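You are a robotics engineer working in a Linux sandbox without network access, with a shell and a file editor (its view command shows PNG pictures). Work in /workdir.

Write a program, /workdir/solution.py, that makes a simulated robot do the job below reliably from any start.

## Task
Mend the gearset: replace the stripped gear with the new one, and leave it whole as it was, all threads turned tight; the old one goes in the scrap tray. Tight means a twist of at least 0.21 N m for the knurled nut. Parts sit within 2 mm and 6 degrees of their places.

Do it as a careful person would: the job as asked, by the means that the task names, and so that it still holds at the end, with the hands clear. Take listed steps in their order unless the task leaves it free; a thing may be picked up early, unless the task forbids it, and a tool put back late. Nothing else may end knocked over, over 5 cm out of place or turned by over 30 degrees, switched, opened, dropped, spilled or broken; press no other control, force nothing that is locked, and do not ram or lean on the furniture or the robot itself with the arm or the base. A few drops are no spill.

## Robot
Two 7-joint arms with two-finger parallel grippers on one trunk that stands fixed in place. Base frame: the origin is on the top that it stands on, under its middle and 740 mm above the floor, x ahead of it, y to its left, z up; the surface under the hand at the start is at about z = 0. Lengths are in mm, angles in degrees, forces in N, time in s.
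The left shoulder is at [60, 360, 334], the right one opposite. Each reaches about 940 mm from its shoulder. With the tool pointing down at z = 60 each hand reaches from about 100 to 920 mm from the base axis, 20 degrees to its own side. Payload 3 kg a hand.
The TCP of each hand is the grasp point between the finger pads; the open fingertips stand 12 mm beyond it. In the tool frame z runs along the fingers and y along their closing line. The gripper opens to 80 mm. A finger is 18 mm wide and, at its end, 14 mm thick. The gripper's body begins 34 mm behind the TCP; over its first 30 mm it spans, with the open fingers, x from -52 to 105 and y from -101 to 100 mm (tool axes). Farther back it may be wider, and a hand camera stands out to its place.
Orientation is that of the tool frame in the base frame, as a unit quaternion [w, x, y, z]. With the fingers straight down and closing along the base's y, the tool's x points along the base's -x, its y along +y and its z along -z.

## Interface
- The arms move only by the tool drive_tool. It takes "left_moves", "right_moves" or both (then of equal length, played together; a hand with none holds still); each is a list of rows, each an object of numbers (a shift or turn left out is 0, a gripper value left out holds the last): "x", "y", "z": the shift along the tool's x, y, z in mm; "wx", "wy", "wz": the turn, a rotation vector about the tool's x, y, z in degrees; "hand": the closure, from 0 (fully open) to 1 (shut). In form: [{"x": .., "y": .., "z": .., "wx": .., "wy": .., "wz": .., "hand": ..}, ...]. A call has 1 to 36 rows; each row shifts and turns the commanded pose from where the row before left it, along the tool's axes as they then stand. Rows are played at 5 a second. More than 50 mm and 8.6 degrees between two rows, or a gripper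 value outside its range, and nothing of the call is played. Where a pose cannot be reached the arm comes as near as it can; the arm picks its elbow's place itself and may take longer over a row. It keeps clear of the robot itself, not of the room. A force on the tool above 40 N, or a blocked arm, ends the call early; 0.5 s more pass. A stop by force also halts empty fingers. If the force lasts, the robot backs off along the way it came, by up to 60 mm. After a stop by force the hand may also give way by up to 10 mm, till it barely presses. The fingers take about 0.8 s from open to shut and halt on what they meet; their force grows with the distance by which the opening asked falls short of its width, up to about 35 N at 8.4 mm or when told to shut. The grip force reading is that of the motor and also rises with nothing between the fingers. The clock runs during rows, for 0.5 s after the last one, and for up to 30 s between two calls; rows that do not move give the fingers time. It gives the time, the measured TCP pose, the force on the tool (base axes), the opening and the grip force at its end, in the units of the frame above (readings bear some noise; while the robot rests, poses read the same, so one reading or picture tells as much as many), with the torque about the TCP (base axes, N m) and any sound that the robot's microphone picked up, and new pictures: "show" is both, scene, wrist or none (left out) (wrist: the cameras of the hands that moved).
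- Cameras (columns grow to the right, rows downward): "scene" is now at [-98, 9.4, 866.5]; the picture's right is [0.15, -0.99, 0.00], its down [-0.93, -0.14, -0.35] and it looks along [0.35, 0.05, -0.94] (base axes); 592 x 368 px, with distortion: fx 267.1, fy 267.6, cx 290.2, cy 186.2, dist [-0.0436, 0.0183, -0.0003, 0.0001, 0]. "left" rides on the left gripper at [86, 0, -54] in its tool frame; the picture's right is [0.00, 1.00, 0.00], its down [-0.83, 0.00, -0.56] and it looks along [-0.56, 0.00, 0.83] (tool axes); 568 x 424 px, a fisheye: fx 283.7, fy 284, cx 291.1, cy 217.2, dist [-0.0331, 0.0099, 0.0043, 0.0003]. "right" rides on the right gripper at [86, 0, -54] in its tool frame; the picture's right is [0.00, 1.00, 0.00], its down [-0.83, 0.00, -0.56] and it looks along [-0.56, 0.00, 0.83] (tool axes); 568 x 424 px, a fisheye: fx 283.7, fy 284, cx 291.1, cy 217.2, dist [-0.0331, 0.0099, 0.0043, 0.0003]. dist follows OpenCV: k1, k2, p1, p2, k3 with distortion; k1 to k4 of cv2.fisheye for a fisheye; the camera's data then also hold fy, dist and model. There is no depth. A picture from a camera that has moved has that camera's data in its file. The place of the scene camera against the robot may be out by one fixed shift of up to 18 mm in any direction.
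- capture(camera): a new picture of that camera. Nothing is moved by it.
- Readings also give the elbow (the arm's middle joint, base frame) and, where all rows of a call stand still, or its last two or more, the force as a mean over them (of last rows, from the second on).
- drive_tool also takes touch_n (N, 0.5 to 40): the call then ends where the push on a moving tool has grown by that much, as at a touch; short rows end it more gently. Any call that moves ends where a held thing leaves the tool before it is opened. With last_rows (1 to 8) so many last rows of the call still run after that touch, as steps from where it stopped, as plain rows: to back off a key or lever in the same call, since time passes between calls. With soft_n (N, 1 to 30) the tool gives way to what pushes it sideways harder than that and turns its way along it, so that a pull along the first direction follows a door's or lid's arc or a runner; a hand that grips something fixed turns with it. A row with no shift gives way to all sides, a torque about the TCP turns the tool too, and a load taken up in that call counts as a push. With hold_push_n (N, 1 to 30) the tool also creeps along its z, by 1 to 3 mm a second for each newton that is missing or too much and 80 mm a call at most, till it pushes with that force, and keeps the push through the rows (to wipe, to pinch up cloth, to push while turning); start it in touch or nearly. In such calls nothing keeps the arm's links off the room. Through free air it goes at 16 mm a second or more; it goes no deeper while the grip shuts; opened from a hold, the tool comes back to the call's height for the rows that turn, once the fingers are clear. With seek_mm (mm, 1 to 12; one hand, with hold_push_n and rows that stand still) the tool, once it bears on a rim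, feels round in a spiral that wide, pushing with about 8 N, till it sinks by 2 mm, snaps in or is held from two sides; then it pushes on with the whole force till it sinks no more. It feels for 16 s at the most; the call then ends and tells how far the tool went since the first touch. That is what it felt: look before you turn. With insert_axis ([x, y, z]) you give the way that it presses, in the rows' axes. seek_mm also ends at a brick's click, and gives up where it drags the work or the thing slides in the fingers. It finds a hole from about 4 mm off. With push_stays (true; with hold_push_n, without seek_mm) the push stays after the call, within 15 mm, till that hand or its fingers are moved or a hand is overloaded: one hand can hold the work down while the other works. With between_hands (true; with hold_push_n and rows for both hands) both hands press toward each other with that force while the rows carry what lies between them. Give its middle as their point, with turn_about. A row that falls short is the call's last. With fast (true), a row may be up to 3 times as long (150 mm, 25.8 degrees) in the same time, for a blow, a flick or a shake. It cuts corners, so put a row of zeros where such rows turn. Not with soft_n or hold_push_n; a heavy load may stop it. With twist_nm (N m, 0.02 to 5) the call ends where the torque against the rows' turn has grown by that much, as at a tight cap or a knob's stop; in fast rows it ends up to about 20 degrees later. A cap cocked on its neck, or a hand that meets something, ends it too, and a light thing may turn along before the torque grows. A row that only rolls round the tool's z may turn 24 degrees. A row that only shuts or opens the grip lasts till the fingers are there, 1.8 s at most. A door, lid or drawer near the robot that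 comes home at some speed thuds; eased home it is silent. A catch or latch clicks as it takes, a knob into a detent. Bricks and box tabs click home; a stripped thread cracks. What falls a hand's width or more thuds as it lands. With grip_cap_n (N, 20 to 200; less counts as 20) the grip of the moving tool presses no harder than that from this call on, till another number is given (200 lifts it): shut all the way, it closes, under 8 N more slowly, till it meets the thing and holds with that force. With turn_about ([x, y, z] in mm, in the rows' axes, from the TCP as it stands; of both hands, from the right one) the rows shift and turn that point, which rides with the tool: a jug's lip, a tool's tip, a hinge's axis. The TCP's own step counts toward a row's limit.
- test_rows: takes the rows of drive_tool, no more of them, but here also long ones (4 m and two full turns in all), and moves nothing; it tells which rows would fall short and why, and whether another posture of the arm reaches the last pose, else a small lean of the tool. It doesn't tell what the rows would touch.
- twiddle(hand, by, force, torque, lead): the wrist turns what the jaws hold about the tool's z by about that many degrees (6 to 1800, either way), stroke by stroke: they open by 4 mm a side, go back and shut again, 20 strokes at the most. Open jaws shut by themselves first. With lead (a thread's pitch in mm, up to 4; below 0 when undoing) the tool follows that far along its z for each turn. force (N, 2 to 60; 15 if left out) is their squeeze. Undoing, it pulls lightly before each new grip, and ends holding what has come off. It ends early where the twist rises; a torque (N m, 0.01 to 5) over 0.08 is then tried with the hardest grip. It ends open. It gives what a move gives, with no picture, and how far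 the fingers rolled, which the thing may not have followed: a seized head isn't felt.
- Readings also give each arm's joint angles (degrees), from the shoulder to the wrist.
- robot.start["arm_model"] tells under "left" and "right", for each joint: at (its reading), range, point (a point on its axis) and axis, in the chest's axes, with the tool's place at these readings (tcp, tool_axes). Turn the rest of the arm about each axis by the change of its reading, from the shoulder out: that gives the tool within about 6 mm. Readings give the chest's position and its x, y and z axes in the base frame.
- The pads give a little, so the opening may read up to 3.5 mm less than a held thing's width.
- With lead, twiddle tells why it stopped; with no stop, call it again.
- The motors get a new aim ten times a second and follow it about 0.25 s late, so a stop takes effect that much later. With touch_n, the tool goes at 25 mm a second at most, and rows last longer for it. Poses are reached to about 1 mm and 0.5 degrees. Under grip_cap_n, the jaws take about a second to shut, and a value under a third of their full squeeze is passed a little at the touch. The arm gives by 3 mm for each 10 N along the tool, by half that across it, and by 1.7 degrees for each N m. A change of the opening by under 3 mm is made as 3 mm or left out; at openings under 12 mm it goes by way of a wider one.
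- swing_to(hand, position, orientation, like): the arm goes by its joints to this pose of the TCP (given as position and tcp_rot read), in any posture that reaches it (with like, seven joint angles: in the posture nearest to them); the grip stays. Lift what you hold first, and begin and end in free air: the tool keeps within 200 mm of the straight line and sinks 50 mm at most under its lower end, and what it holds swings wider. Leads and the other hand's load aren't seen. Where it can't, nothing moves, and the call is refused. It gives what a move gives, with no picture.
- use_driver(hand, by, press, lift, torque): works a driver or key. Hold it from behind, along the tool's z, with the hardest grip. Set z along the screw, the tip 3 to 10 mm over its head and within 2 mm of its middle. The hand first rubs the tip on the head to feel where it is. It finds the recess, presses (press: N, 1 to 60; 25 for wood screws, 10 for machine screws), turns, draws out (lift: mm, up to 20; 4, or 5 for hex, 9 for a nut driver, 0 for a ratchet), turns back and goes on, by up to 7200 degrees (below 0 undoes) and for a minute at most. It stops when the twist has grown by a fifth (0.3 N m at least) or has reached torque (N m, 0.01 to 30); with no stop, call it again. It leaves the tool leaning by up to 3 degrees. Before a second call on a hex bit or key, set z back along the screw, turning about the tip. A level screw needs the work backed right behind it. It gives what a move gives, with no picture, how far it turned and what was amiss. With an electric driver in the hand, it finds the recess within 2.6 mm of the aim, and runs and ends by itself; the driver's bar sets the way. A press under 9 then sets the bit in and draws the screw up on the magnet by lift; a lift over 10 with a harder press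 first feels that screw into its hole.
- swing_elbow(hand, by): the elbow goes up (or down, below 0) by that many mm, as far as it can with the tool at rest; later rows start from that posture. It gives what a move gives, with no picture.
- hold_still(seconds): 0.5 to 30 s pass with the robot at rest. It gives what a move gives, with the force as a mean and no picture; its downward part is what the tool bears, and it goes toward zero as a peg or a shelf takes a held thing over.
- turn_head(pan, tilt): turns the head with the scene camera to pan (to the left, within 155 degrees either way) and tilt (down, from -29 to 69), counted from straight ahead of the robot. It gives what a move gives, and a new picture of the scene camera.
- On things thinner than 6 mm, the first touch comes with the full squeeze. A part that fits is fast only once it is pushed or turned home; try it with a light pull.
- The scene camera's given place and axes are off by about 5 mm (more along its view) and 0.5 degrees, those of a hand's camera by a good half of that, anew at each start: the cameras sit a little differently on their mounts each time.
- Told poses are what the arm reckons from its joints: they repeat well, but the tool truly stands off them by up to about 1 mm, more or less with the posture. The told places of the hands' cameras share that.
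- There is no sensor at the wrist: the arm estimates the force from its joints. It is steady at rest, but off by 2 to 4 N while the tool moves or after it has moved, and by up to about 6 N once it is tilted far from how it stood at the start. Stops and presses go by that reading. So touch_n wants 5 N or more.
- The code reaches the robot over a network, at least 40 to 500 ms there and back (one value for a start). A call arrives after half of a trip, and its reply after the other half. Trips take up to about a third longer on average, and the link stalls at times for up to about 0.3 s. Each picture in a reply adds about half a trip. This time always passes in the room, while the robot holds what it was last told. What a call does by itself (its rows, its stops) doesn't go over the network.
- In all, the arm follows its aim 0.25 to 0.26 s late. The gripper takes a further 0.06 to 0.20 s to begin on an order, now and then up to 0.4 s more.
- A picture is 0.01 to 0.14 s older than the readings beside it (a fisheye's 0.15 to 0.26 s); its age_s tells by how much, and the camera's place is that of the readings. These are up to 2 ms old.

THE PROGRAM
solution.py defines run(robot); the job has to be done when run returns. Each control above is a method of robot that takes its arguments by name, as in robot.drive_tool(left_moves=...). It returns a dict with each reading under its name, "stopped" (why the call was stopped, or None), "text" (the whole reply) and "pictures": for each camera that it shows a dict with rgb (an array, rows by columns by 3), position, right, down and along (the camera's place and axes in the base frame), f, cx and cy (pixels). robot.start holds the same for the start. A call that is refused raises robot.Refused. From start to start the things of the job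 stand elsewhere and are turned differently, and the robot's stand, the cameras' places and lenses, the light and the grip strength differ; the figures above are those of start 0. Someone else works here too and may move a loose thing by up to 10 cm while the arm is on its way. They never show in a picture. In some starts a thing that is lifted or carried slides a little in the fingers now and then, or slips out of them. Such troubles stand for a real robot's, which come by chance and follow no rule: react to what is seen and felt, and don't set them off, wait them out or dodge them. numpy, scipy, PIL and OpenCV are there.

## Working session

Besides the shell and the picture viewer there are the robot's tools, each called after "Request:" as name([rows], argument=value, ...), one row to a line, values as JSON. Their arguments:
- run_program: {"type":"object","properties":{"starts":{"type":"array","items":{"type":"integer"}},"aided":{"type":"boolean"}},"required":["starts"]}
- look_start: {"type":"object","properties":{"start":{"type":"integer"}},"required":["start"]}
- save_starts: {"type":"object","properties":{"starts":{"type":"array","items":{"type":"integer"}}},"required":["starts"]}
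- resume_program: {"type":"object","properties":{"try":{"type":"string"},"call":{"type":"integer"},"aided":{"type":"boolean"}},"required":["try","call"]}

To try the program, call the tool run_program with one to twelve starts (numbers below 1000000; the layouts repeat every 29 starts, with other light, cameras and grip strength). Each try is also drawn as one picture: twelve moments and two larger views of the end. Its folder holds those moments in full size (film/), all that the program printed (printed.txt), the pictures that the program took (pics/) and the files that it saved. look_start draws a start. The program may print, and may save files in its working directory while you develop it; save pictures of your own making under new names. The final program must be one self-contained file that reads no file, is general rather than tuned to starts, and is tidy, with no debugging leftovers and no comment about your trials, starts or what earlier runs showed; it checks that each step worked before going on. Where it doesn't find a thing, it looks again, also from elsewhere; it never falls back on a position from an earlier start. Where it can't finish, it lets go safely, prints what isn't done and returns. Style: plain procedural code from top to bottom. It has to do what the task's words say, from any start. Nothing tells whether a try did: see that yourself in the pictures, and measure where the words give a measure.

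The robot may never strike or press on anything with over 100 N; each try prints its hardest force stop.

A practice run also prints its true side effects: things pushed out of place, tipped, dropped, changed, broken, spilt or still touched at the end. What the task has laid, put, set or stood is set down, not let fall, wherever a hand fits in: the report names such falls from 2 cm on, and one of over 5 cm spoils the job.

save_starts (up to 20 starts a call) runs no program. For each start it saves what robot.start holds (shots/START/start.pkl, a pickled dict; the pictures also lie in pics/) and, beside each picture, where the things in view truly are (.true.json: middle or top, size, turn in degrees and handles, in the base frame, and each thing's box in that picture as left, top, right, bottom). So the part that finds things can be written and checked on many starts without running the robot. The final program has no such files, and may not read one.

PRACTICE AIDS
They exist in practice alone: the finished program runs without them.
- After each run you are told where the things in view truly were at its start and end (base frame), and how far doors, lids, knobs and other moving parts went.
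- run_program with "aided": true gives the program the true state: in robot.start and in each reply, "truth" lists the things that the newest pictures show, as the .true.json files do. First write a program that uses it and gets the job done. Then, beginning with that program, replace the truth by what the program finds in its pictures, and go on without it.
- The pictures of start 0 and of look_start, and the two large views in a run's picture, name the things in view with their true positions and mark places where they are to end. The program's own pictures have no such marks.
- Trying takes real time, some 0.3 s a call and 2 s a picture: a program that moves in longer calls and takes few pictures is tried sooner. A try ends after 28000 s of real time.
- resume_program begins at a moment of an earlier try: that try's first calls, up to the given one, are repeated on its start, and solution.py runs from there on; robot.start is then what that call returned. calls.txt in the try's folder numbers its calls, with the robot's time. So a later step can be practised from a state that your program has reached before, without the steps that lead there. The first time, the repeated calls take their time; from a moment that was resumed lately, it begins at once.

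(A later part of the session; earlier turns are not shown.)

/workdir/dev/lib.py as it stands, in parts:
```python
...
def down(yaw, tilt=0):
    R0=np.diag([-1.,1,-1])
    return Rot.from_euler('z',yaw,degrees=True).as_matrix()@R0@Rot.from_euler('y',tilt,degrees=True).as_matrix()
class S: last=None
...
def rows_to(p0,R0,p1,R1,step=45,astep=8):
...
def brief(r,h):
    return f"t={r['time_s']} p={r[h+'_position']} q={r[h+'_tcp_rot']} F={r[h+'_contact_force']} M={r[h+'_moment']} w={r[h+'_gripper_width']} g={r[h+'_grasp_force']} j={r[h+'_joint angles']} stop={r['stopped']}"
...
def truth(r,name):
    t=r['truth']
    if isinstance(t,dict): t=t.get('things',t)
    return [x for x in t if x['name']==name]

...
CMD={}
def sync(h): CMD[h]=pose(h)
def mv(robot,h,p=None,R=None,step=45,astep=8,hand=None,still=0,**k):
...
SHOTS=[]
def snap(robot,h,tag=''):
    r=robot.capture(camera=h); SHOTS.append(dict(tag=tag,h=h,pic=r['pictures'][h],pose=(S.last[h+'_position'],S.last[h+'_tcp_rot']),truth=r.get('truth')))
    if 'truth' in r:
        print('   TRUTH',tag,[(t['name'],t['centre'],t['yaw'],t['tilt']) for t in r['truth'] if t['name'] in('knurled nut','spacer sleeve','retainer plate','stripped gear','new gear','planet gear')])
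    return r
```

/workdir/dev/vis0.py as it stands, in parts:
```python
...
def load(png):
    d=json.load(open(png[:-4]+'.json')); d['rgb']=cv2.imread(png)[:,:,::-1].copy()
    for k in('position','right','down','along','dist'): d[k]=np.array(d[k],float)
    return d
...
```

View /workdir/dev/a.png

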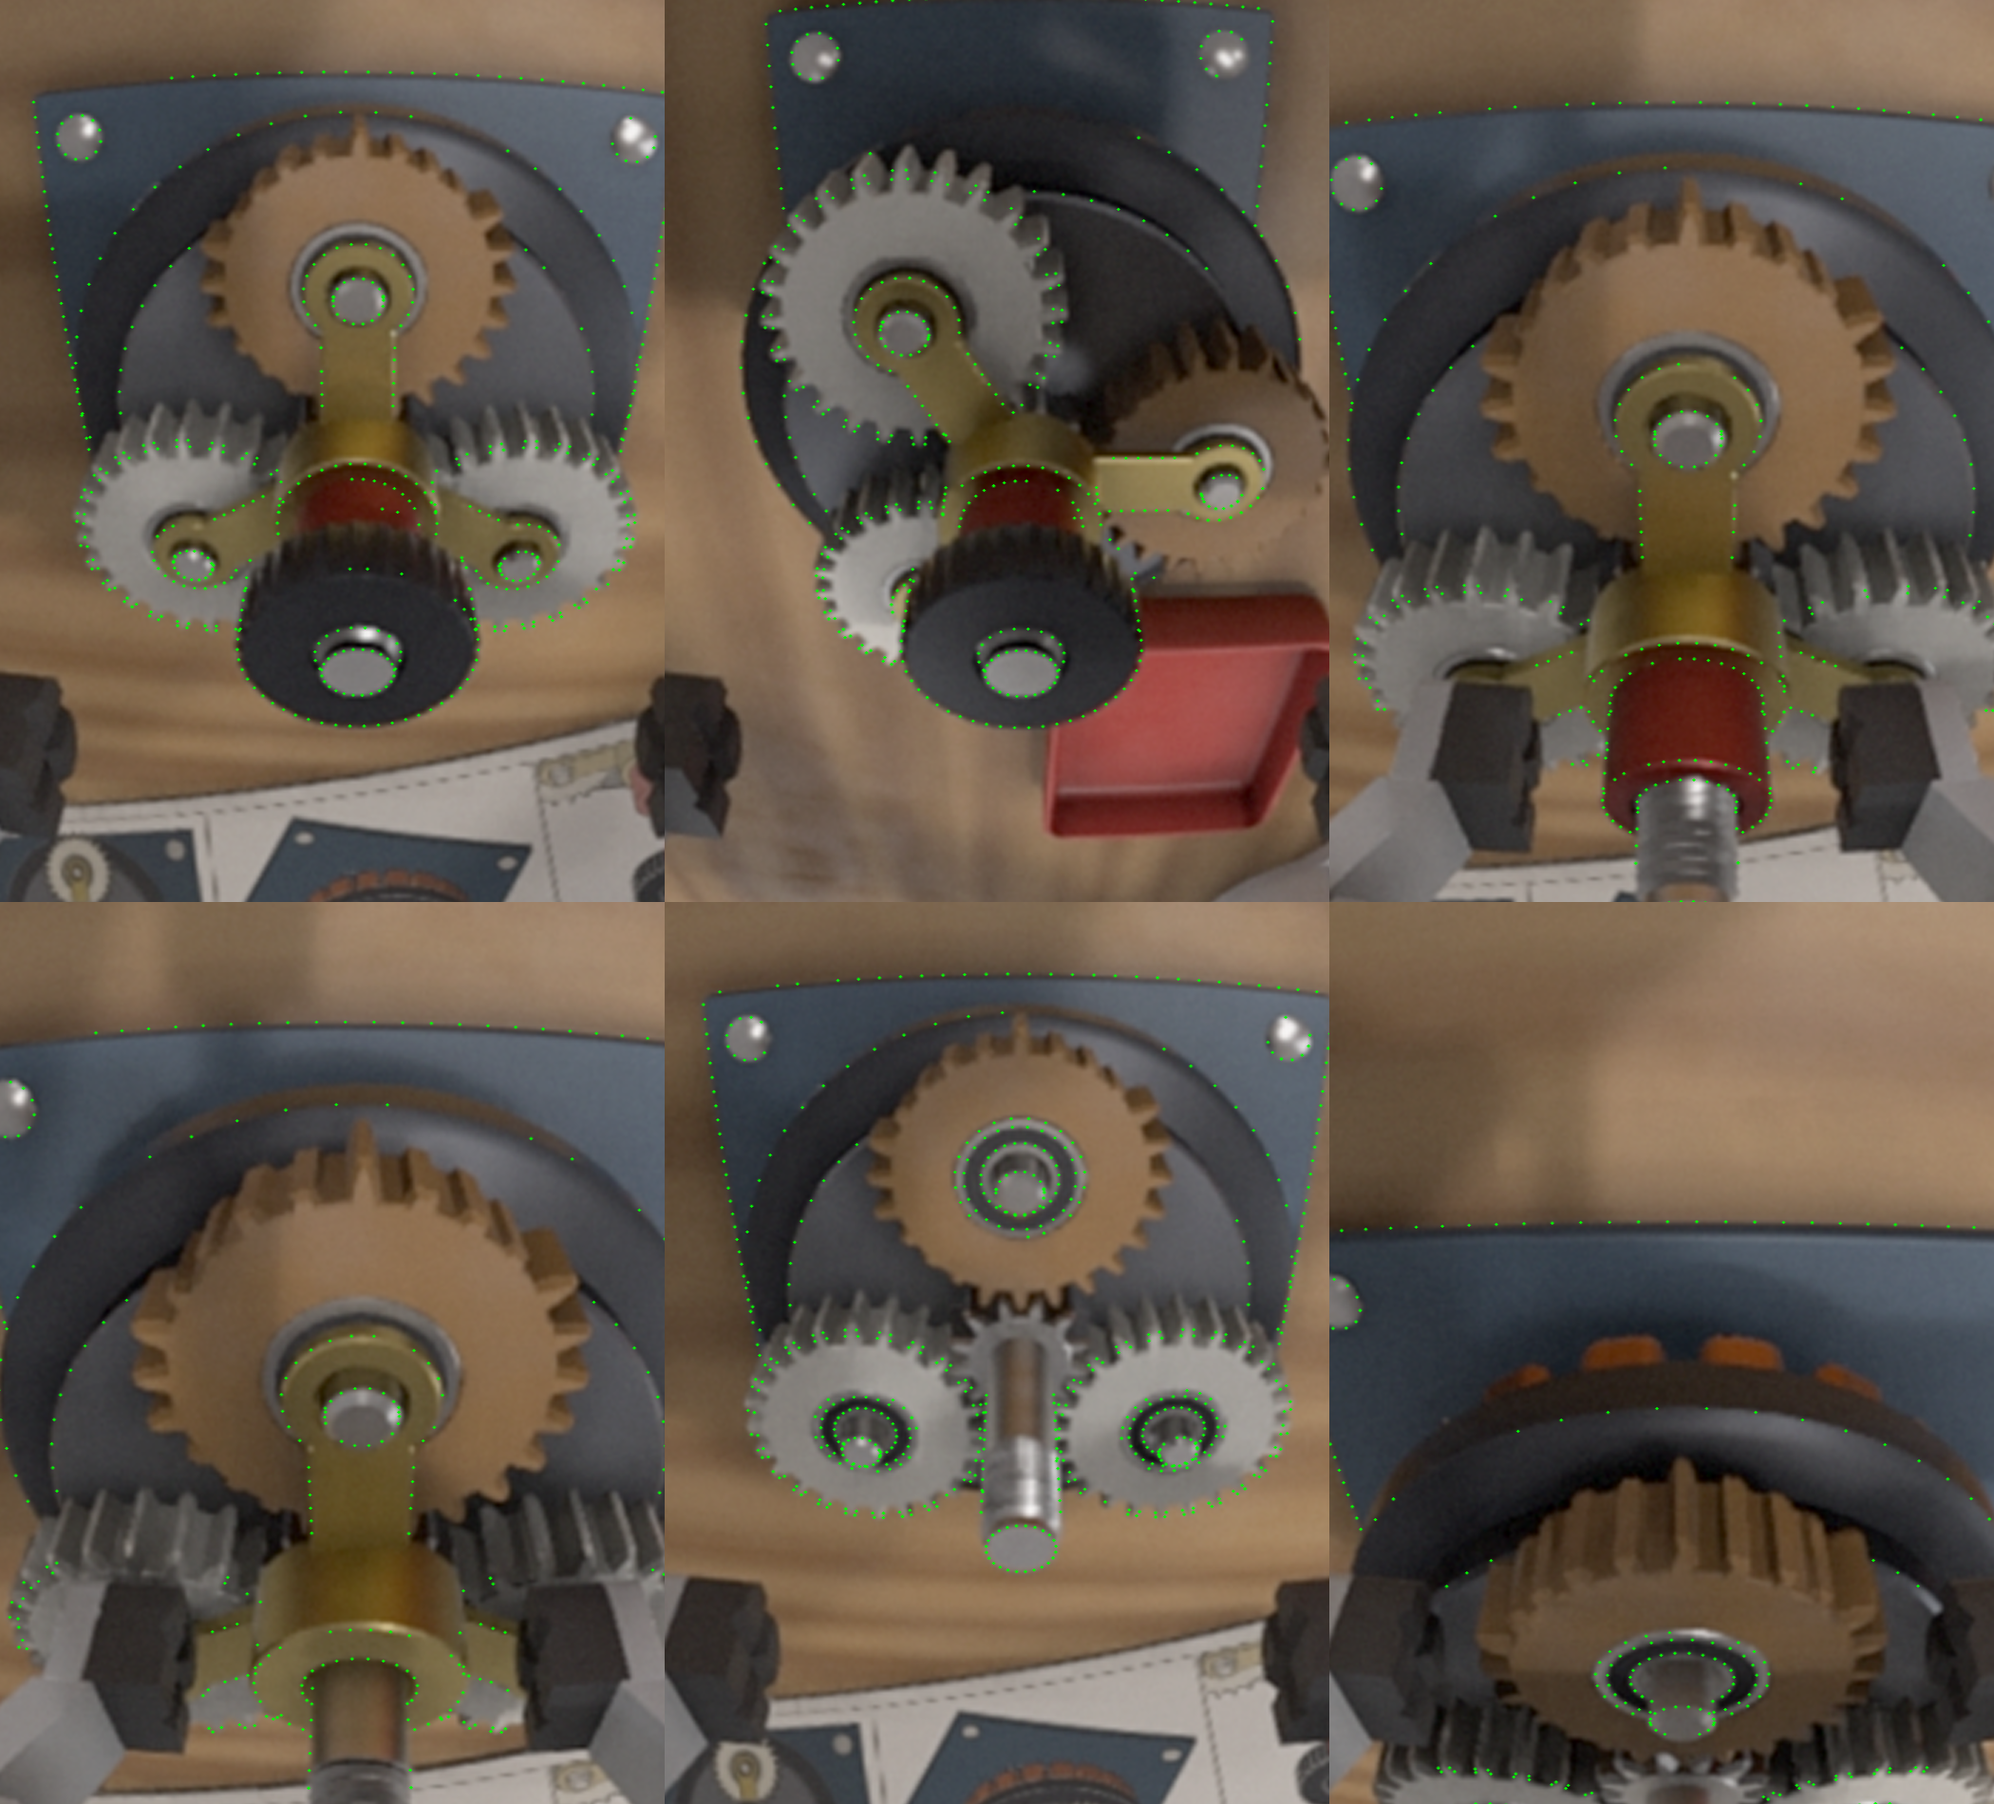

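```bash
cd /workdir; cat > dev/lay.py <<'E'
import json,glob,numpy as np
def layout(s):
    L={}
    for st in (s,s+29):
        for f in glob.glob(f'shots/{st}/pics/*.true.json'):
            for t in json.load(open(f))['things']: L.setdefault(t['name'],t)
    return L
if __name__=='__main__':
  for s in range(29):
    L=layout(s); g=np.array(L['knurled nut']['centre'][:2]); n=np.array(L['new gear']['centre'][:2]); t=L.get('scrap',L.get('scrap tray')); tt=np.array(t.get('top',t.get('centre'))[:2]) if t else np.zeros(2)
    f=L['gear leaflet']; a=np.radians(f['yaw']+90); nn=np.array([np.cos(a),np.sin(a)])
    D=lambda p:'L%3d R%3d'%(np.hypot(*(p-(60,360))),np.hypot(*(p-(60,-360))))
    print(s,'set',g,D(g),'| new',n,D(n),'to set %d'%np.hypot(*(n-g)),'to leaflet %d'%((f['centre'][:2]-n)@nn-96),'| tray',tt,t and t['yaw'],D(tt),'| leaflet %d'%((f['centre'][:2]-g)@nn-96),L.get('enamel mug',{}).get('centre'))
E
python3 dev/lay.py
cat > dev/e4.py <<'E'
def run(robot):
    S.last=robot.start
    mv(robot,'right',[450,-380,380],down(0))
    mv(robot,'left',[300,0,250],down(0))
    def long(p0,R0,p1,R1):
        d=R0.T@(np.array(p1)-p0); return d
    first=True
    for h,sg in(('left',-1),('right',1)):
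        if h=='right':
            mv(robot,'left',[450,380,380],down(0)); mv(robot,'right',[300,0,250],down(0))
        for xy in [(39,-87),(80,-72),(45,-207),(113,-166),(120,-52),(217,-360),(159,10),(159,-40),(159,-140),(159,60),(195,10),(110,130),(100,60),(232,286),(130,200)]:
            out=[]
            for yaw in (-30,0,30,60,90,120,150,180,210,240):
                p0,R0=CMD[h]
                rows=[dict(wz=-sg*yaw/2.)]*2
                R=down(sg*yaw); d=R.T@np.array([xy[0]-p0[0],xy[1]-p0[1],0])
                rows+=[dict(x=d[0],y=d[1]),dict(z=250-(13 if xy[0] not in (159,195) else 78))]
                r=robot.test_rows(**{h+'_moves':rows})
                if first or (xy==(39,-87) and yaw in(0,90)): print(r); first=False
                out.append((yaw,r['text'][:60]))
            print(h,xy,' '.join(f"{y}:{'ok' if 'short' not in t else 'NO'}" for y,t in out)); ALL.append((h,xy,out))
    pickle.dump(ALL,open('all.pkl','wb'))
ALL=[]
E
cat dev/lib.py dev/e4.py | sed "s/r\['text'\]\[:60\]/r['text']/" > solution.py
```

```text
0 set [245.  60.] L352 R458 | new [ 113. -166.] L528 R201 to set 261 to leaflet 319 | tray [267. 249.] -62.0 L234 R643 | leaflet 219 None
1 set [195. -40.] L422 R347 | new [ 145. -212.] L578 R170 to set 179 to leaflet 230 | tray [118. 152.] -66.0 L215 R515 | leaflet 183 None
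2 set [245. -90.] L486 R327 | new [ 81. -77.] L437 R283 to set 164 to leaflet 322 | tray [160.  59.] -123.0 L317 R430 | leaflet 163 [235.0, -460.0, 40.0]
3 set [245. -40.] L440 R369 | new [ 312. -197.] L611 R300 to set 170 to leaflet 193 | tray [186. 132.] -91.0 L260 R507 | leaflet 212 [235.0, -410.0, 40.0]
4 set [195.  60.] L328 R441 | new [ 161. -116.] L486 R264 to set 179 to leaflet 239 | tray [232. 286.] -93.0 L187 R668 | leaflet 172 None
5 set [245. -40.] L440 R369 | new [ 332. -243.] L661 R296 to set 220 to leaflet 95 | tray [227. 152.] -110.0 L266 R538 | leaflet 196 [235.0, -410.0, 40.0]
6 set [245. -40.] L440 R369 | new [ 194. -254.] L628 R170 to set 219 to leaflet 142 | tray [263. 152.] -96.0 L290 R550 | leaflet 107 [235.0, -410.0, 40.0]
7 set [245. -40.] L440 R369 | new [ 326. -153.] L577 R337 to set 139 to leaflet 72 | tray [275. 179.] -91.0 L281 R580 | leaflet 180 [235.0, -410.0, 40.0]
8 set [245. -40.] L440 R369 | new [ 181. -196.] L569 R203 to set 168 to leaflet 221 | tray [135. 141.] -80.0 L231 R506 | leaflet 196 [235.0, -410.0, 40.0]
9 set [245. -40.] L440 R369 | new [ 310. -232.] L642 R280 to set 202 to leaflet 123 | tray [320. 188.] -111.0 L311 R606 | leaflet 122 None
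10 set [245. -40.] L440 R369 | new [ 399. -200.] L654 R374 to set 222 to leaflet -18 | tray [130. 166.] -80.0 L206 R530 | leaflet 111 [235.0, -410.0, 40.0]
11 set [245. -40.] L440 R369 | new [356.  27.] L445 R487 to set 129 to leaflet 73 | tray [210. 193.] -83.0 L224 R572 | leaflet 188 None
12 set [ 245. -140.] L533 R287 | new [  45. -207.] L567 R153 to set 210 to leaflet 364 | tray [160.  38.] -78.0 L337 R410 | leaflet 172 [235.0, -510.0, 40.0]
13 set [195.  10.] L375 R393 | new [ 39. -87.] L447 R273 to set 183 to leaflet 242 | tray [189. 228.] -106.0 L184 R601 | leaflet 86 None
14 set [245.  10.] L395 R413 | new [120. -52.] L416 R313 to set 139 to leaflet 308 | tray [118. 135.] -117.0 L232 R498 | leaflet 197 None
15 set [245.  60.] L352 R458 | new [ 252. -193.] L585 R254 to set 253 to leaflet 79 | tray [211. 239.] -98.0 L193 R617 | leaflet 86 None
16 set [245. -40.] L440 R369 | new [ 80. -72.] L432 R288 to set 168 to leaflet 303 | tray [168. 144.] -87.0 L241 R515 | leaflet 138 None
Traceback (most recent call last):
  File "/workdir/dev/lay.py", line 11, in <module>
    f=L['gear leaflet']; a=np.radians(f['yaw']+90); nn=np.array([np.cos(a),np.sin(a)])
      ~^^^^^^^^^^^^^^^^
KeyError: 'gear leaflet'
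```

Request:
run_program(starts=[3], aided=true)

```text
start 3: the program ran to its end; ended at 106 s after 304 calls; force stops 0; side effects: none; picture: runs/006_start3/film.png
truly, at the start (base frame, mm): new gear middle [312.0, -197.0, 7.0], turned 161.0 degrees; planet gear middle [263.0, -71.0, 72.0], turned -90.0 degrees; planet gear middle [263.0, -9.0, 72.0], turned -90.0 degrees; retainer plate middle [236.0, -40.0, 87.0], turned -90.0 degrees; spacer sleeve middle [245.0, -40.0, 103.0], turned -90.0 degrees; knurled nut middle [245.0, -40.0, 117.0], turned -90.0 degrees; stripped gear middle [209.0, -40.0, 72.0], turned -90.0 degrees; scrap top [186.0, 132.0, 4.0], turned -91.0 degrees; gear leaflet middle [565.0, -33.0, 133.0], turned -73.0 degrees; lid middle [690.0, 320.0, 153.0], turned -90.0 degrees; yellow parts bin middle [620.0, -510.0, 63.0], turned -87.0 degrees; lubricant can middle [690.0, 320.0, 81.0], turned -90.0 degrees; enamel mug middle [235.0, -410.0, 40.0], turned -177.0 degrees
truly, at the end (base frame, mm): new gear middle [312.0, -197.0, 7.0], turned 161.0 degrees; planet gear middle [263.0, -71.0, 72.0], turned -90.0 degrees; planet gear middle [263.0, -9.0, 72.0], turned -90.0 degrees; retainer plate middle [236.0, -40.0, 87.0], turned -90.0 degrees; spacer sleeve middle [245.0, -40.0, 103.0], turned -90.0 degrees; knurled nut middle [245.0, -40.0, 117.0], turned -90.0 degrees; stripped gear middle [209.0, -40.0, 72.0], turned -90.0 degrees; scrap top [186.0, 132.0, 4.0], turned -91.0 degrees; scrap tray middle [186.0, 132.0, 14.0], turned -91.0 degrees; gear leaflet middle [565.0, -33.0, 133.0], turned -73.0 degrees; lid middle [690.0, 320.0, 153.0], turned -90.0 degrees; lubricant can middle [690.0, 320.0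, 81.0], turned -90.0 degrees
yaw': -90.0, 'tilt': 0, 'foot_top_z': [65.0, 79.0]}, {'name': 'retainer plate', 'centre': [236.0, -40.0, 87.0], 'size': [80.0, 71.0, 15.0], 'yaw': -90.0, 'tilt': 0, 'foot_top_z': [80.0, 95.0]}, {'name': 'spacer sleeve', 'centre': [245.0, -40.0, 103.0], 'size': [21.0, 20.0, 16.0], 'yaw': -90.0, 'tilt': 0, 'foot_top_z': [95.0, 111.0]}, {'name': 'knurled nut', 'centre': [245.0, -40.0, 117.0], 'size': [33.0, 33.0, 13.0], 'yaw': -90.0, 'tilt': 0, 'foot_top_z': [111.0, 124.0]}, {'name': 'stripped gear', 'centre': [209.0, -40.0, 72.0], 'size': [52.0, 52.0, 14.0], 'yaw': -90.0, 'tilt': 0, 'foot_top_z': [65.0, 79.0]}, {'name': 'scrap', 'top': [186.0, 132.0, 4.0], 'size': [124.0, 94.0], 'yaw': -91.0}, {'name': 'scrap tray', 'centre': [186.0, 132.0, 14.0], 'size': [130.0, 100.0, 28.0], 'yaw': -91.0, 'tilt': 0, 'foot_top_z': [0.0, 28.0]}, {'name': 'gear leaflet', 'centre': [565.0, -33.0, 133.0], 'size': [420.0, 193.0, 265.0], 'yaw': -73.0, 'tilt': 0, 'foot_top_z': [0.0, 265.0]}, {'name': 'lid', 'centre': [690.0, 320.0, 153.0], 'size': [66.0, 66.0, 46.0], 'yaw': -90.0, 'tilt': 0, 'foot_top_z': [130.0, 176.0]}, {'name': 'lubricant can', 'centre': [690.0, 320.0, 81.0], 'size': [66.0, 66.0, 162.0], 'yaw': -90.0, 'tilt': 0, 'foot_top_z': [0.0, 162.0]}], 'pictures': {}}
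right (39, -87) -30:ok 0:NO 30:NO 60:NO 90:ok 120:ok 150:ok 180:NO 210:NO 240:NO
right (80, -72) -30:NO 0:NO 30:NO 60:NO 90:NO 120:NO 150:NO 180:NO 210:NO 240:NO
right (45, -207) -30:NO 0:NO 30:NO 60:NO 90:NO 120:NO 150:NO 180:NO 210:NO 240:NO
right (113, -166) -30:NO 0:NO 30:NO 60:NO 90:NO 120:NO 150:NO 180:NO 210:NO 240:NO
right (120, -52) -30:NO 0:ok 30:ok 60:NO 90:ok 120:ok 150:ok 180:ok 210:ok 240:NO
right (217, -360) -30:NO 0:NO 30:NO 60:NO 90:NO 120:NO 150:NO 180:NO 210:NO 240:NO
right (159, 10) -30:ok 0:ok 30:ok 60:ok 90:ok 120:ok 150:ok 180:ok 210:ok 240:ok
right (159, -40) -30:ok 0:ok 30:ok 60:ok 90:ok 120:ok 150:ok 180:ok 210:ok 240:ok
right (159, -140) -30:NO 0:NO 30:NO 60:NO 90:NO 120:NO 150:NO 180:NO 210:NO 240:NO
right (159, 60) -30:ok 0:ok 30:ok 60:ok 90:ok 120:ok 150:ok 180:ok 210:ok 240:ok
right (195, 10) -30:ok 0:ok 30:ok 60:ok 90:ok 120:ok 150:ok 180:ok 210:ok 240:ok
right (110, 130) -30:ok 0:ok 30:NO 60:ok 90:ok 120:ok 150:ok 180:ok 210:ok 240:ok
right (100, 60) -30:NO 0:NO 30:NO 60:NO 90:NO 120:NO 150:NO 180:NO 210:NO 240:NO
right (232, 286) -30:NO 0:NO 30:ok 60:NO 90:NO 120:ok 150:ok 180:ok 210:ok 240:NO
right (130, 200) -30:NO 0:NO 30:NO 60:NO 90:NO 120:ok 150:ok 180:NO 210:NO 240:NO
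```

```bash
cd /workdir; sed -i "s/f=L\['gear leaflet'\]/f=L.get('gear leaflet',dict(yaw=-90,centre=[999,0,0]))/" dev/lay.py; python3 dev/lay.py | tail -12; grep -E "^(left|right) \(" runs/006_start3/printed.txt | head -15; grep -o "^{'stopped.*'truth'" runs/006_start3/printed.txt | cut -c1-900; python3 -c "
import pickle,re
A=pickle.load(open('runs/006_start3/all.pkl','rb'))
seen=set()
for h,xy,out in A:
    for y,t in out:
        k=re.sub(r'[-0-9.]+','',t)
        if k not in seen: seen.add(k); print(h,xy,y,repr(t))
"
```

```text
17 set [195.  10.] L375 R393 | new [  95. -120.] L481 R242 to set 164 to leaflet 808 | tray [ 90. 196.] -58.0 L166 R556 | leaflet 708 None
18 set [245.  10.] L395 R413 | new [ 257. -165.] L560 R277 to set 175 to leaflet 144 | tray [118. 161.] -71.0 L207 R524 | leaflet 189 None
19 set [245. -40.] L440 R369 | new [365. -45.] L507 R438 to set 120 to leaflet 78 | tray [283. 183.] -110.0 L284 R587 | leaflet 198 None
20 set [245.  10.] L395 R413 | new [ 294. -178.] L586 R296 to set 194 to leaflet 115 | tray [114. 176.] -73.0 L191 R538 | leaflet 192 None
21 set [ 195. -140.] L517 R258 | new [ 217. -360.] L736 R157 to set 221 to leaflet 49 | tray [144.  40.] -76.0 L330 R408 | leaflet 105 [185.0, -510.0, 40.0]
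22 set [245. -40.] L440 R369 | new [ 113. -135.] L497 R231 to set 162 to leaflet 300 | tray [255. 160.] -88.0 L279 R555 | leaflet 150 None
23 set [245. -90.] L486 R327 | new [ 354. -166.] L602 R352 to set 132 to leaflet 89 | tray [330. 117.] -90.0 L363 R548 | leaflet 214 None
24 set [245. -40.] L440 R369 | new [ 130. -161.] L525 R210 to set 166 to leaflet 203 | tray [199. 169.] -100.0 L236 R546 | leaflet 93 None
25 set [245. -40.] L440 R369 | new [ 235. -222.] L607 R222 to set 182 to leaflet 175 | tray [190. 191.] -56.0 L213 R566 | leaflet 122 [235.0, -410.0, 40.0]
26 set [ 245. -140.] L533 R287 | new [ 325. -280.] L692 R276 to set 161 to leaflet 87 | tray [272.  78.] -80.0 L352 R486 | leaflet 172 [235.0, -510.0, 40.0]
27 set [245. -40.] L440 R369 | new [ 270. -182.] L581 R275 to set 144 to leaflet 196 | tray [140.  96.] -107.0 L275 R462 | leaflet 221 None
28 set [245. -40.] L440 R369 | new [ 240. -208.] L595 R235 to set 168 to leaflet 217 | tray [135. 122.] -103.0 L249 R487 | leaflet 163 [235.0, -410.0, 40.0]
left (39, -87) -30:NO 0:NO 30:NO 60:NO 90:NO 120:NO 150:NO 180:NO 210:NO 240:NO
left (80, -72) -30:NO 0:NO 30:NO 60:NO 90:NO 120:NO 150:NO 180:NO 210:NO 240:NO
left (45, -207) -30:NO 0:NO 30:NO 60:NO 90:NO 120:NO 150:NO 180:NO 210:NO 240:NO
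left (113, -166) -30:NO 0:NO 30:NO 60:NO 90:ok 120:ok 150:ok 180:NO 210:NO 240:NO
left (120, -52) -30:ok 0:ok 30:NO 60:ok 90:ok 120:NO 150:ok 180:ok 210:ok 240:ok
left (217, -360) -30:NO 0:NO 30:NO 60:NO 90:NO 120:NO 150:NO 180:NO 210:NO 240:NO
left (159, 10) -30:ok 0:ok 30:ok 60:ok 90:ok 120:ok 150:ok 180:ok 210:ok 240:ok
left (159, -40) -30:ok 0:ok 30:ok 60:ok 90:ok 120:ok 150:ok 180:ok 210:ok 240:ok
left (159, -140) -30:ok 0:ok 30:ok 60:ok 90:ok 120:ok 150:ok 180:ok 210:ok 240:ok
left (159, 60) -30:ok 0:ok 30:ok 60:ok 90:ok 120:ok 150:ok 180:ok 210:ok 240:ok
left (195, 10) -30:ok 0:ok 30:ok 60:ok 90:ok 120:ok 150:ok 180:ok 210:ok 240:ok
left (110, 130) -30:NO 0:NO 30:NO 60:NO 90:NO 120:NO 150:NO 180:NO 210:NO 240:NO
left (100, 60) -30:NO 0:ok 30:ok 60:NO 90:ok 120:ok 150:ok 180:ok 210:ok 240:NO
left (232, 286) -30:NO 0:NO 30:NO 60:NO 90:NO 120:NO 150:NO 180:NO 210:NO 240:NO
left (130, 200) -30:NO 0:NO 30:NO 60:NO 90:NO 120:NO 150:NO 180:NO 210:NO 240:NO
{'stopped': None, 'text': "left hand would fall short: row 3, 4 (row 3: the arm would meet the robot's body; short by 46.0 mm and 0.0 degrees; no clear posture reaches the last pose from here)", 'left hand would fall short': "row 3, 4 (row 3: the arm would meet the robot's body; short by 46.0 mm and 0.0 degrees; no clear posture reaches the last pose from here)", 'truth'
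{'stopped': None, 'text': "left hand would fall short: row 4 (row 4: the arm would meet the robot's body; short by 200.0 mm and 0.0 degrees; no clear posture reaches the last pose from here)", 'left hand would fall short': "row 4 (row 4: the arm would meet the robot's body; short by 200.0 mm and 0.0 degrees; no clear posture reaches the last pose from here)", 'truth'
{'stopped': None, 'text': "left hand would fall short: row 4 (row 4: the arm would meet the robot's body; short by 200.0 mm and 0.0 degrees; no clear posture reaches the last pose from here; it does with the tool turned by [0.0, 15.0, 0.0] degrees about the base axes)", 'left hand would fall short': "row 4 (row 4: the arm would meet the robot's body; short by 200.0 mm and 0.0 degrees; no clear posture reaches the last pose from here; it does with the tool turned by [0.0, 15.0, 0.0] degrees about the base axes)", 'truth'
{'stopped': None, 'text': "right hand would fall short: row 4 (row 4: the arm would meet the robot's body; short by 55.0 mm and 0.0 degrees; no clear posture reaches the last pose from here)", 'right hand would fall short': "row 4 (row 4: the arm would meet the robot's body; short by 55.0 mm and 0.0 degrees; no clear posture reaches the last pose from here)", 'truth'
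{'stopped': None, 'text': 'every row is in reach', 'every row is in reach': '', 'truth'
left (39, -87) -30 "left hand would fall short: row 3, 4 (row 3: the arm would meet the robot's body; short by 46.0 mm and 0.0 degrees; no clear posture reaches the last pose from here)"
left (39, -87) 0 "left hand would fall short: row 4 (row 4: the arm would meet the robot's body; short by 200.0 mm and 0.0 degrees; no clear posture reaches the last pose from here)"
left (39, -87) 30 "left hand would fall short: row 4 (row 4: the arm would meet the robot's body; short by 201.0 mm and 0.0 degrees; no clear posture reaches the last pose from here; it does with the tool turned by [7.0, 13.0, 0.0] degrees about the base axes)"
left (39, -87) 210 "left hand would fall short: row 4 (row 4: the arm would meet the robot's body; short by 201.0 mm and 0.0 degrees; another posture of the arm reaches the last pose)"
left (45, -207) -30 'left hand would fall short: row 3, 4 (row 3: the arm would meet the other arm; short by 84.0 mm and 0.0 degrees; no clear posture reaches the last pose from here)'
left (45, -207) 60 'left hand would fall short: row 3, 4 (row 3: the arm would meet the other arm; short by 97.0 mm and 0.0 degrees; no clear posture reaches the last pose from here; it does with the tool turned by [-13.0, -8.0, 0.0] degrees about the base axes)'
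left (113, -166) -30 'left hand would fall short: row 3 (row 3: the arm would meet the other arm; short by 26.0 mm and 0.0 degrees; another posture of the arm reaches the last pose)'
left (113, -166) 60 'left hand would fall short: row 3, 4 (row 3: the arm would meet the other arm; short by 30.0 mm and 0.0 degrees; another posture of the arm reaches the last pose)'
left (113, -166) 90 'every row is in reach'
left (110, 130) -30 'left hand would fall short: row 4 (row 4: joint 2, 4 at its end (1 is at the shoulder); short by 202.0 mm and 0.0 degrees; another posture of the arm reaches the last pose)'
left (232, 286) -30 'left hand would fall short: row 3, 4 (row 3: joint 2, 4 at its end (1 is at the shoulder); short by 45.0 mm and 0.0 degrees; another posture of the arm reaches the last pose)'
left (232, 286) 0 'left hand would fall short: row 3, 4 (row 3: joint 4 at its end (1 is at the shoulder); short by 51.0 mm and 0.0 degrees; no clear posture reaches the last pose from here; it does with the tool turned by [0.0, 15.0, 0.0] degrees about the base axes)'
left (232, 286) 30 'left hand would fall short: row 3, 4 (row 3: joint 2, 4 at its end (1 is at the shoulder); short by 49.0 mm and 0.0 degrees; no clear posture reaches the last pose from here; it does with the tool turned by [-8.0, 29.0, 0.0] degrees about the base axes)'
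left (232, 286) 150 "left hand would fall short: row 3, 4 (row 3: the arm would meet the robot's body; short by 60.0 mm and 0.0 degrees; another posture of the arm reaches the last pose)"
left (130, 200) 30 "left hand would fall short: row 3, 4 (row 3: the arm would meet the robot's body; short by 49.0 mm and 0.0 degrees; no clear posture reaches the last pose from here; it does with the tool turned by [7.0, 13.0, 0.0] degrees about the base axes)"
right (39, -87) 0 "right hand would fall short: row 4 (row 4: the arm would meet the robot's body; short by 55.0 mm and 0.0 degrees; no clear posture reaches the last pose from here)"
right (39, -87) 60 "right hand would fall short: row 4 (row 4: the arm would meet the robot's body; short by 35.0 mm and 0.0 degrees; no clear posture reaches the last pose from here; it does with the tool turned by [14.0, 4.0, 0.0] degrees about the base axes)"
right (80, -72) 0 'right hand would fall short: row 4 (row 4: joint 4 at its end (1 is at the shoulder); short by 56.0 mm and 0.0 degrees; another posture of the arm reaches the last pose)'
right (80, -72) 30 'right hand would fall short: row 4 (row 4: joint 4 at its end (1 is at the shoulder); short by 56.0 mm and 0.0 degrees; no clear posture reaches the last pose from here; it does with the tool turned by [8.0, 29.0, 0.0] degrees about the base axes)'
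right (45, -207) -30 'right hand would fall short: row 3, 4 (row 3: joint 2, 4 at its end (1 is at the shoulder); short by 92.0 mm and 0.0 degrees; no clear posture reaches the last pose from here)'
right (45, -207) 60 "right hand would fall short: row 3, 4 (row 3: the arm would meet the robot's body; short by 98.0 mm and 0.0 degrees; no clear posture reaches the last pose from here; it does with the tool turned by [-26.0, 15.0, 0.0] degrees about the base axes)"
right (45, -207) 240 'right hand would fall short: row 3, 4 (row 3: joint 4, 7 at its end (1 is at the shoulder); short by 106.0 mm and 0.0 degrees; another posture of the arm reaches the last pose)'
right (113, -166) -30 'right hand would fall short: row 3, 4 (row 3: joint 2, 4 at its end (1 is at the shoulder); short by 20.0 mm and 0.0 degrees; no clear posture reaches the last pose from here; it does with the tool turned by [-13.0, 7.0, 0.0] degrees about the base axes)'
right (217, -360) 0 'right hand would fall short: row 3, 4 (row 3: joint 4 at its end (1 is at the shoulder); short by 126.0 mm and 0.0 degrees; no clear posture reaches the last pose from here)'
right (159, -140) -30 'right hand would fall short: row 4 (row 4: joint 2, 4 at its end (1 is at the shoulder); short by 128.0 mm and 0.0 degrees; another posture of the arm reaches the last pose)'
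right (159, -140) 240 "right hand would fall short: row 4 (row 4: the arm would meet the robot's body; short by 145.0 mm and 0.0 degrees; another posture of the arm reaches the last pose)"
right (110, 130) 30 'right hand would fall short: row 3, 4 (row 3: the arm would meet the other arm; short by 6.0 mm and 0.0 degrees; another posture of the arm reaches the last pose)'
right (130, 200) -30 'right hand would fall short: row 3, 4 (row 3: the arm would meet the other arm; short by 47.0 mm and 0.0 degrees; no clear posture reaches the last pose from here; it does with the tool turned by [7.0, 13.0, 0.0] degrees about the base axes)'
right (130, 200) 90 'right hand would fall short: row 3 (row 3: the arm would meet the other arm; short by 7.0 mm and 0.0 degrees; another posture of the arm reaches the last pose)'
```

```bash
cd /workdir; cat >> dev/lib.py <<'E'

def mv2(robot,tl,tr,still=1,**k):
    rows={}
    for h,(p,R) in(('left',tl),('right',tr)):
        if h not in CMD: sync(h)
    n=max(len(rows_to(*CMD[h],np.array(t[0],float),t[1])) for h,t in(('left',tl),('right',tr)))
    for h,(p,R) in(('left',tl),('right',tr)):
        p0,R0=CMD[h]; p=np.array(p,float); rv=Rot.from_matrix(R0.T@R).as_rotvec(); rr=[]
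        for i in range(n):
            d=(R0@Rot.from_rotvec(rv*i/n).as_matrix()).T@(p-p0)/n; w=np.degrees(rv)/n
            rr.append(dict(x=d[0],y=d[1],z=d[2],wx=w[0],wy=w[1],wz=w[2]))
        rows[h+'_moves']=rr+[dict(x=0.)]*still; CMD[h]=(p,R)
    S.last=r=robot.drive_tool(**rows,**k)
    for h in('left','right'): print('  ',brief(r,h))
    for h,pic in r['pictures'].items():
        SHOTS.append(dict(tag='survey',h=h,pic=pic,pose=(r[h+'_position'],r[h+'_tcp_rot']) if h!='scene' else None,truth=r.get('truth'),joints=r.get(h+'_joint angles')))
    return r
E
cat > dev/e5.py <<'E'
def run(robot):
    S.last=robot.start
    c=np.array(truth(robot.start,'knurled nut')[0]['centre'])
    mv2(robot,([470,200,400],down(0,30)),([470,-200,400],down(0,30)),show='wrist')
    mv2(robot,([290,170,380],down(0,30)),([290,-170,380],down(0,30)),show='wrist')
    mv2(robot,([480,360,400],down(0)),([480,-360,400],down(0)),show='scene')
    h,sg=('left',-1) if c[1]<0 else ('right',1)
    for p,yaw,t in (((0,0,330),0,0),((0,0,200),0,0),((0,0,200),90,0),((0,0,200),180,0),((0,0,150),180,0),((0,0,150),90,0),((0,0,150),0,0),((20,0,190),0,25)):
        mv(robot,h,np.array(p)+[c[0],c[1],0],down(sg*yaw,t),still=1)
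        if p[2]<300: snap(robot,h,'cal')
    pickle.dump(dict(shots=SHOTS,start=robot.start),open('shots.pkl','wb'))
E
cat dev/lib.py dev/e5.py > solution.py
```

```text
(no output)
```

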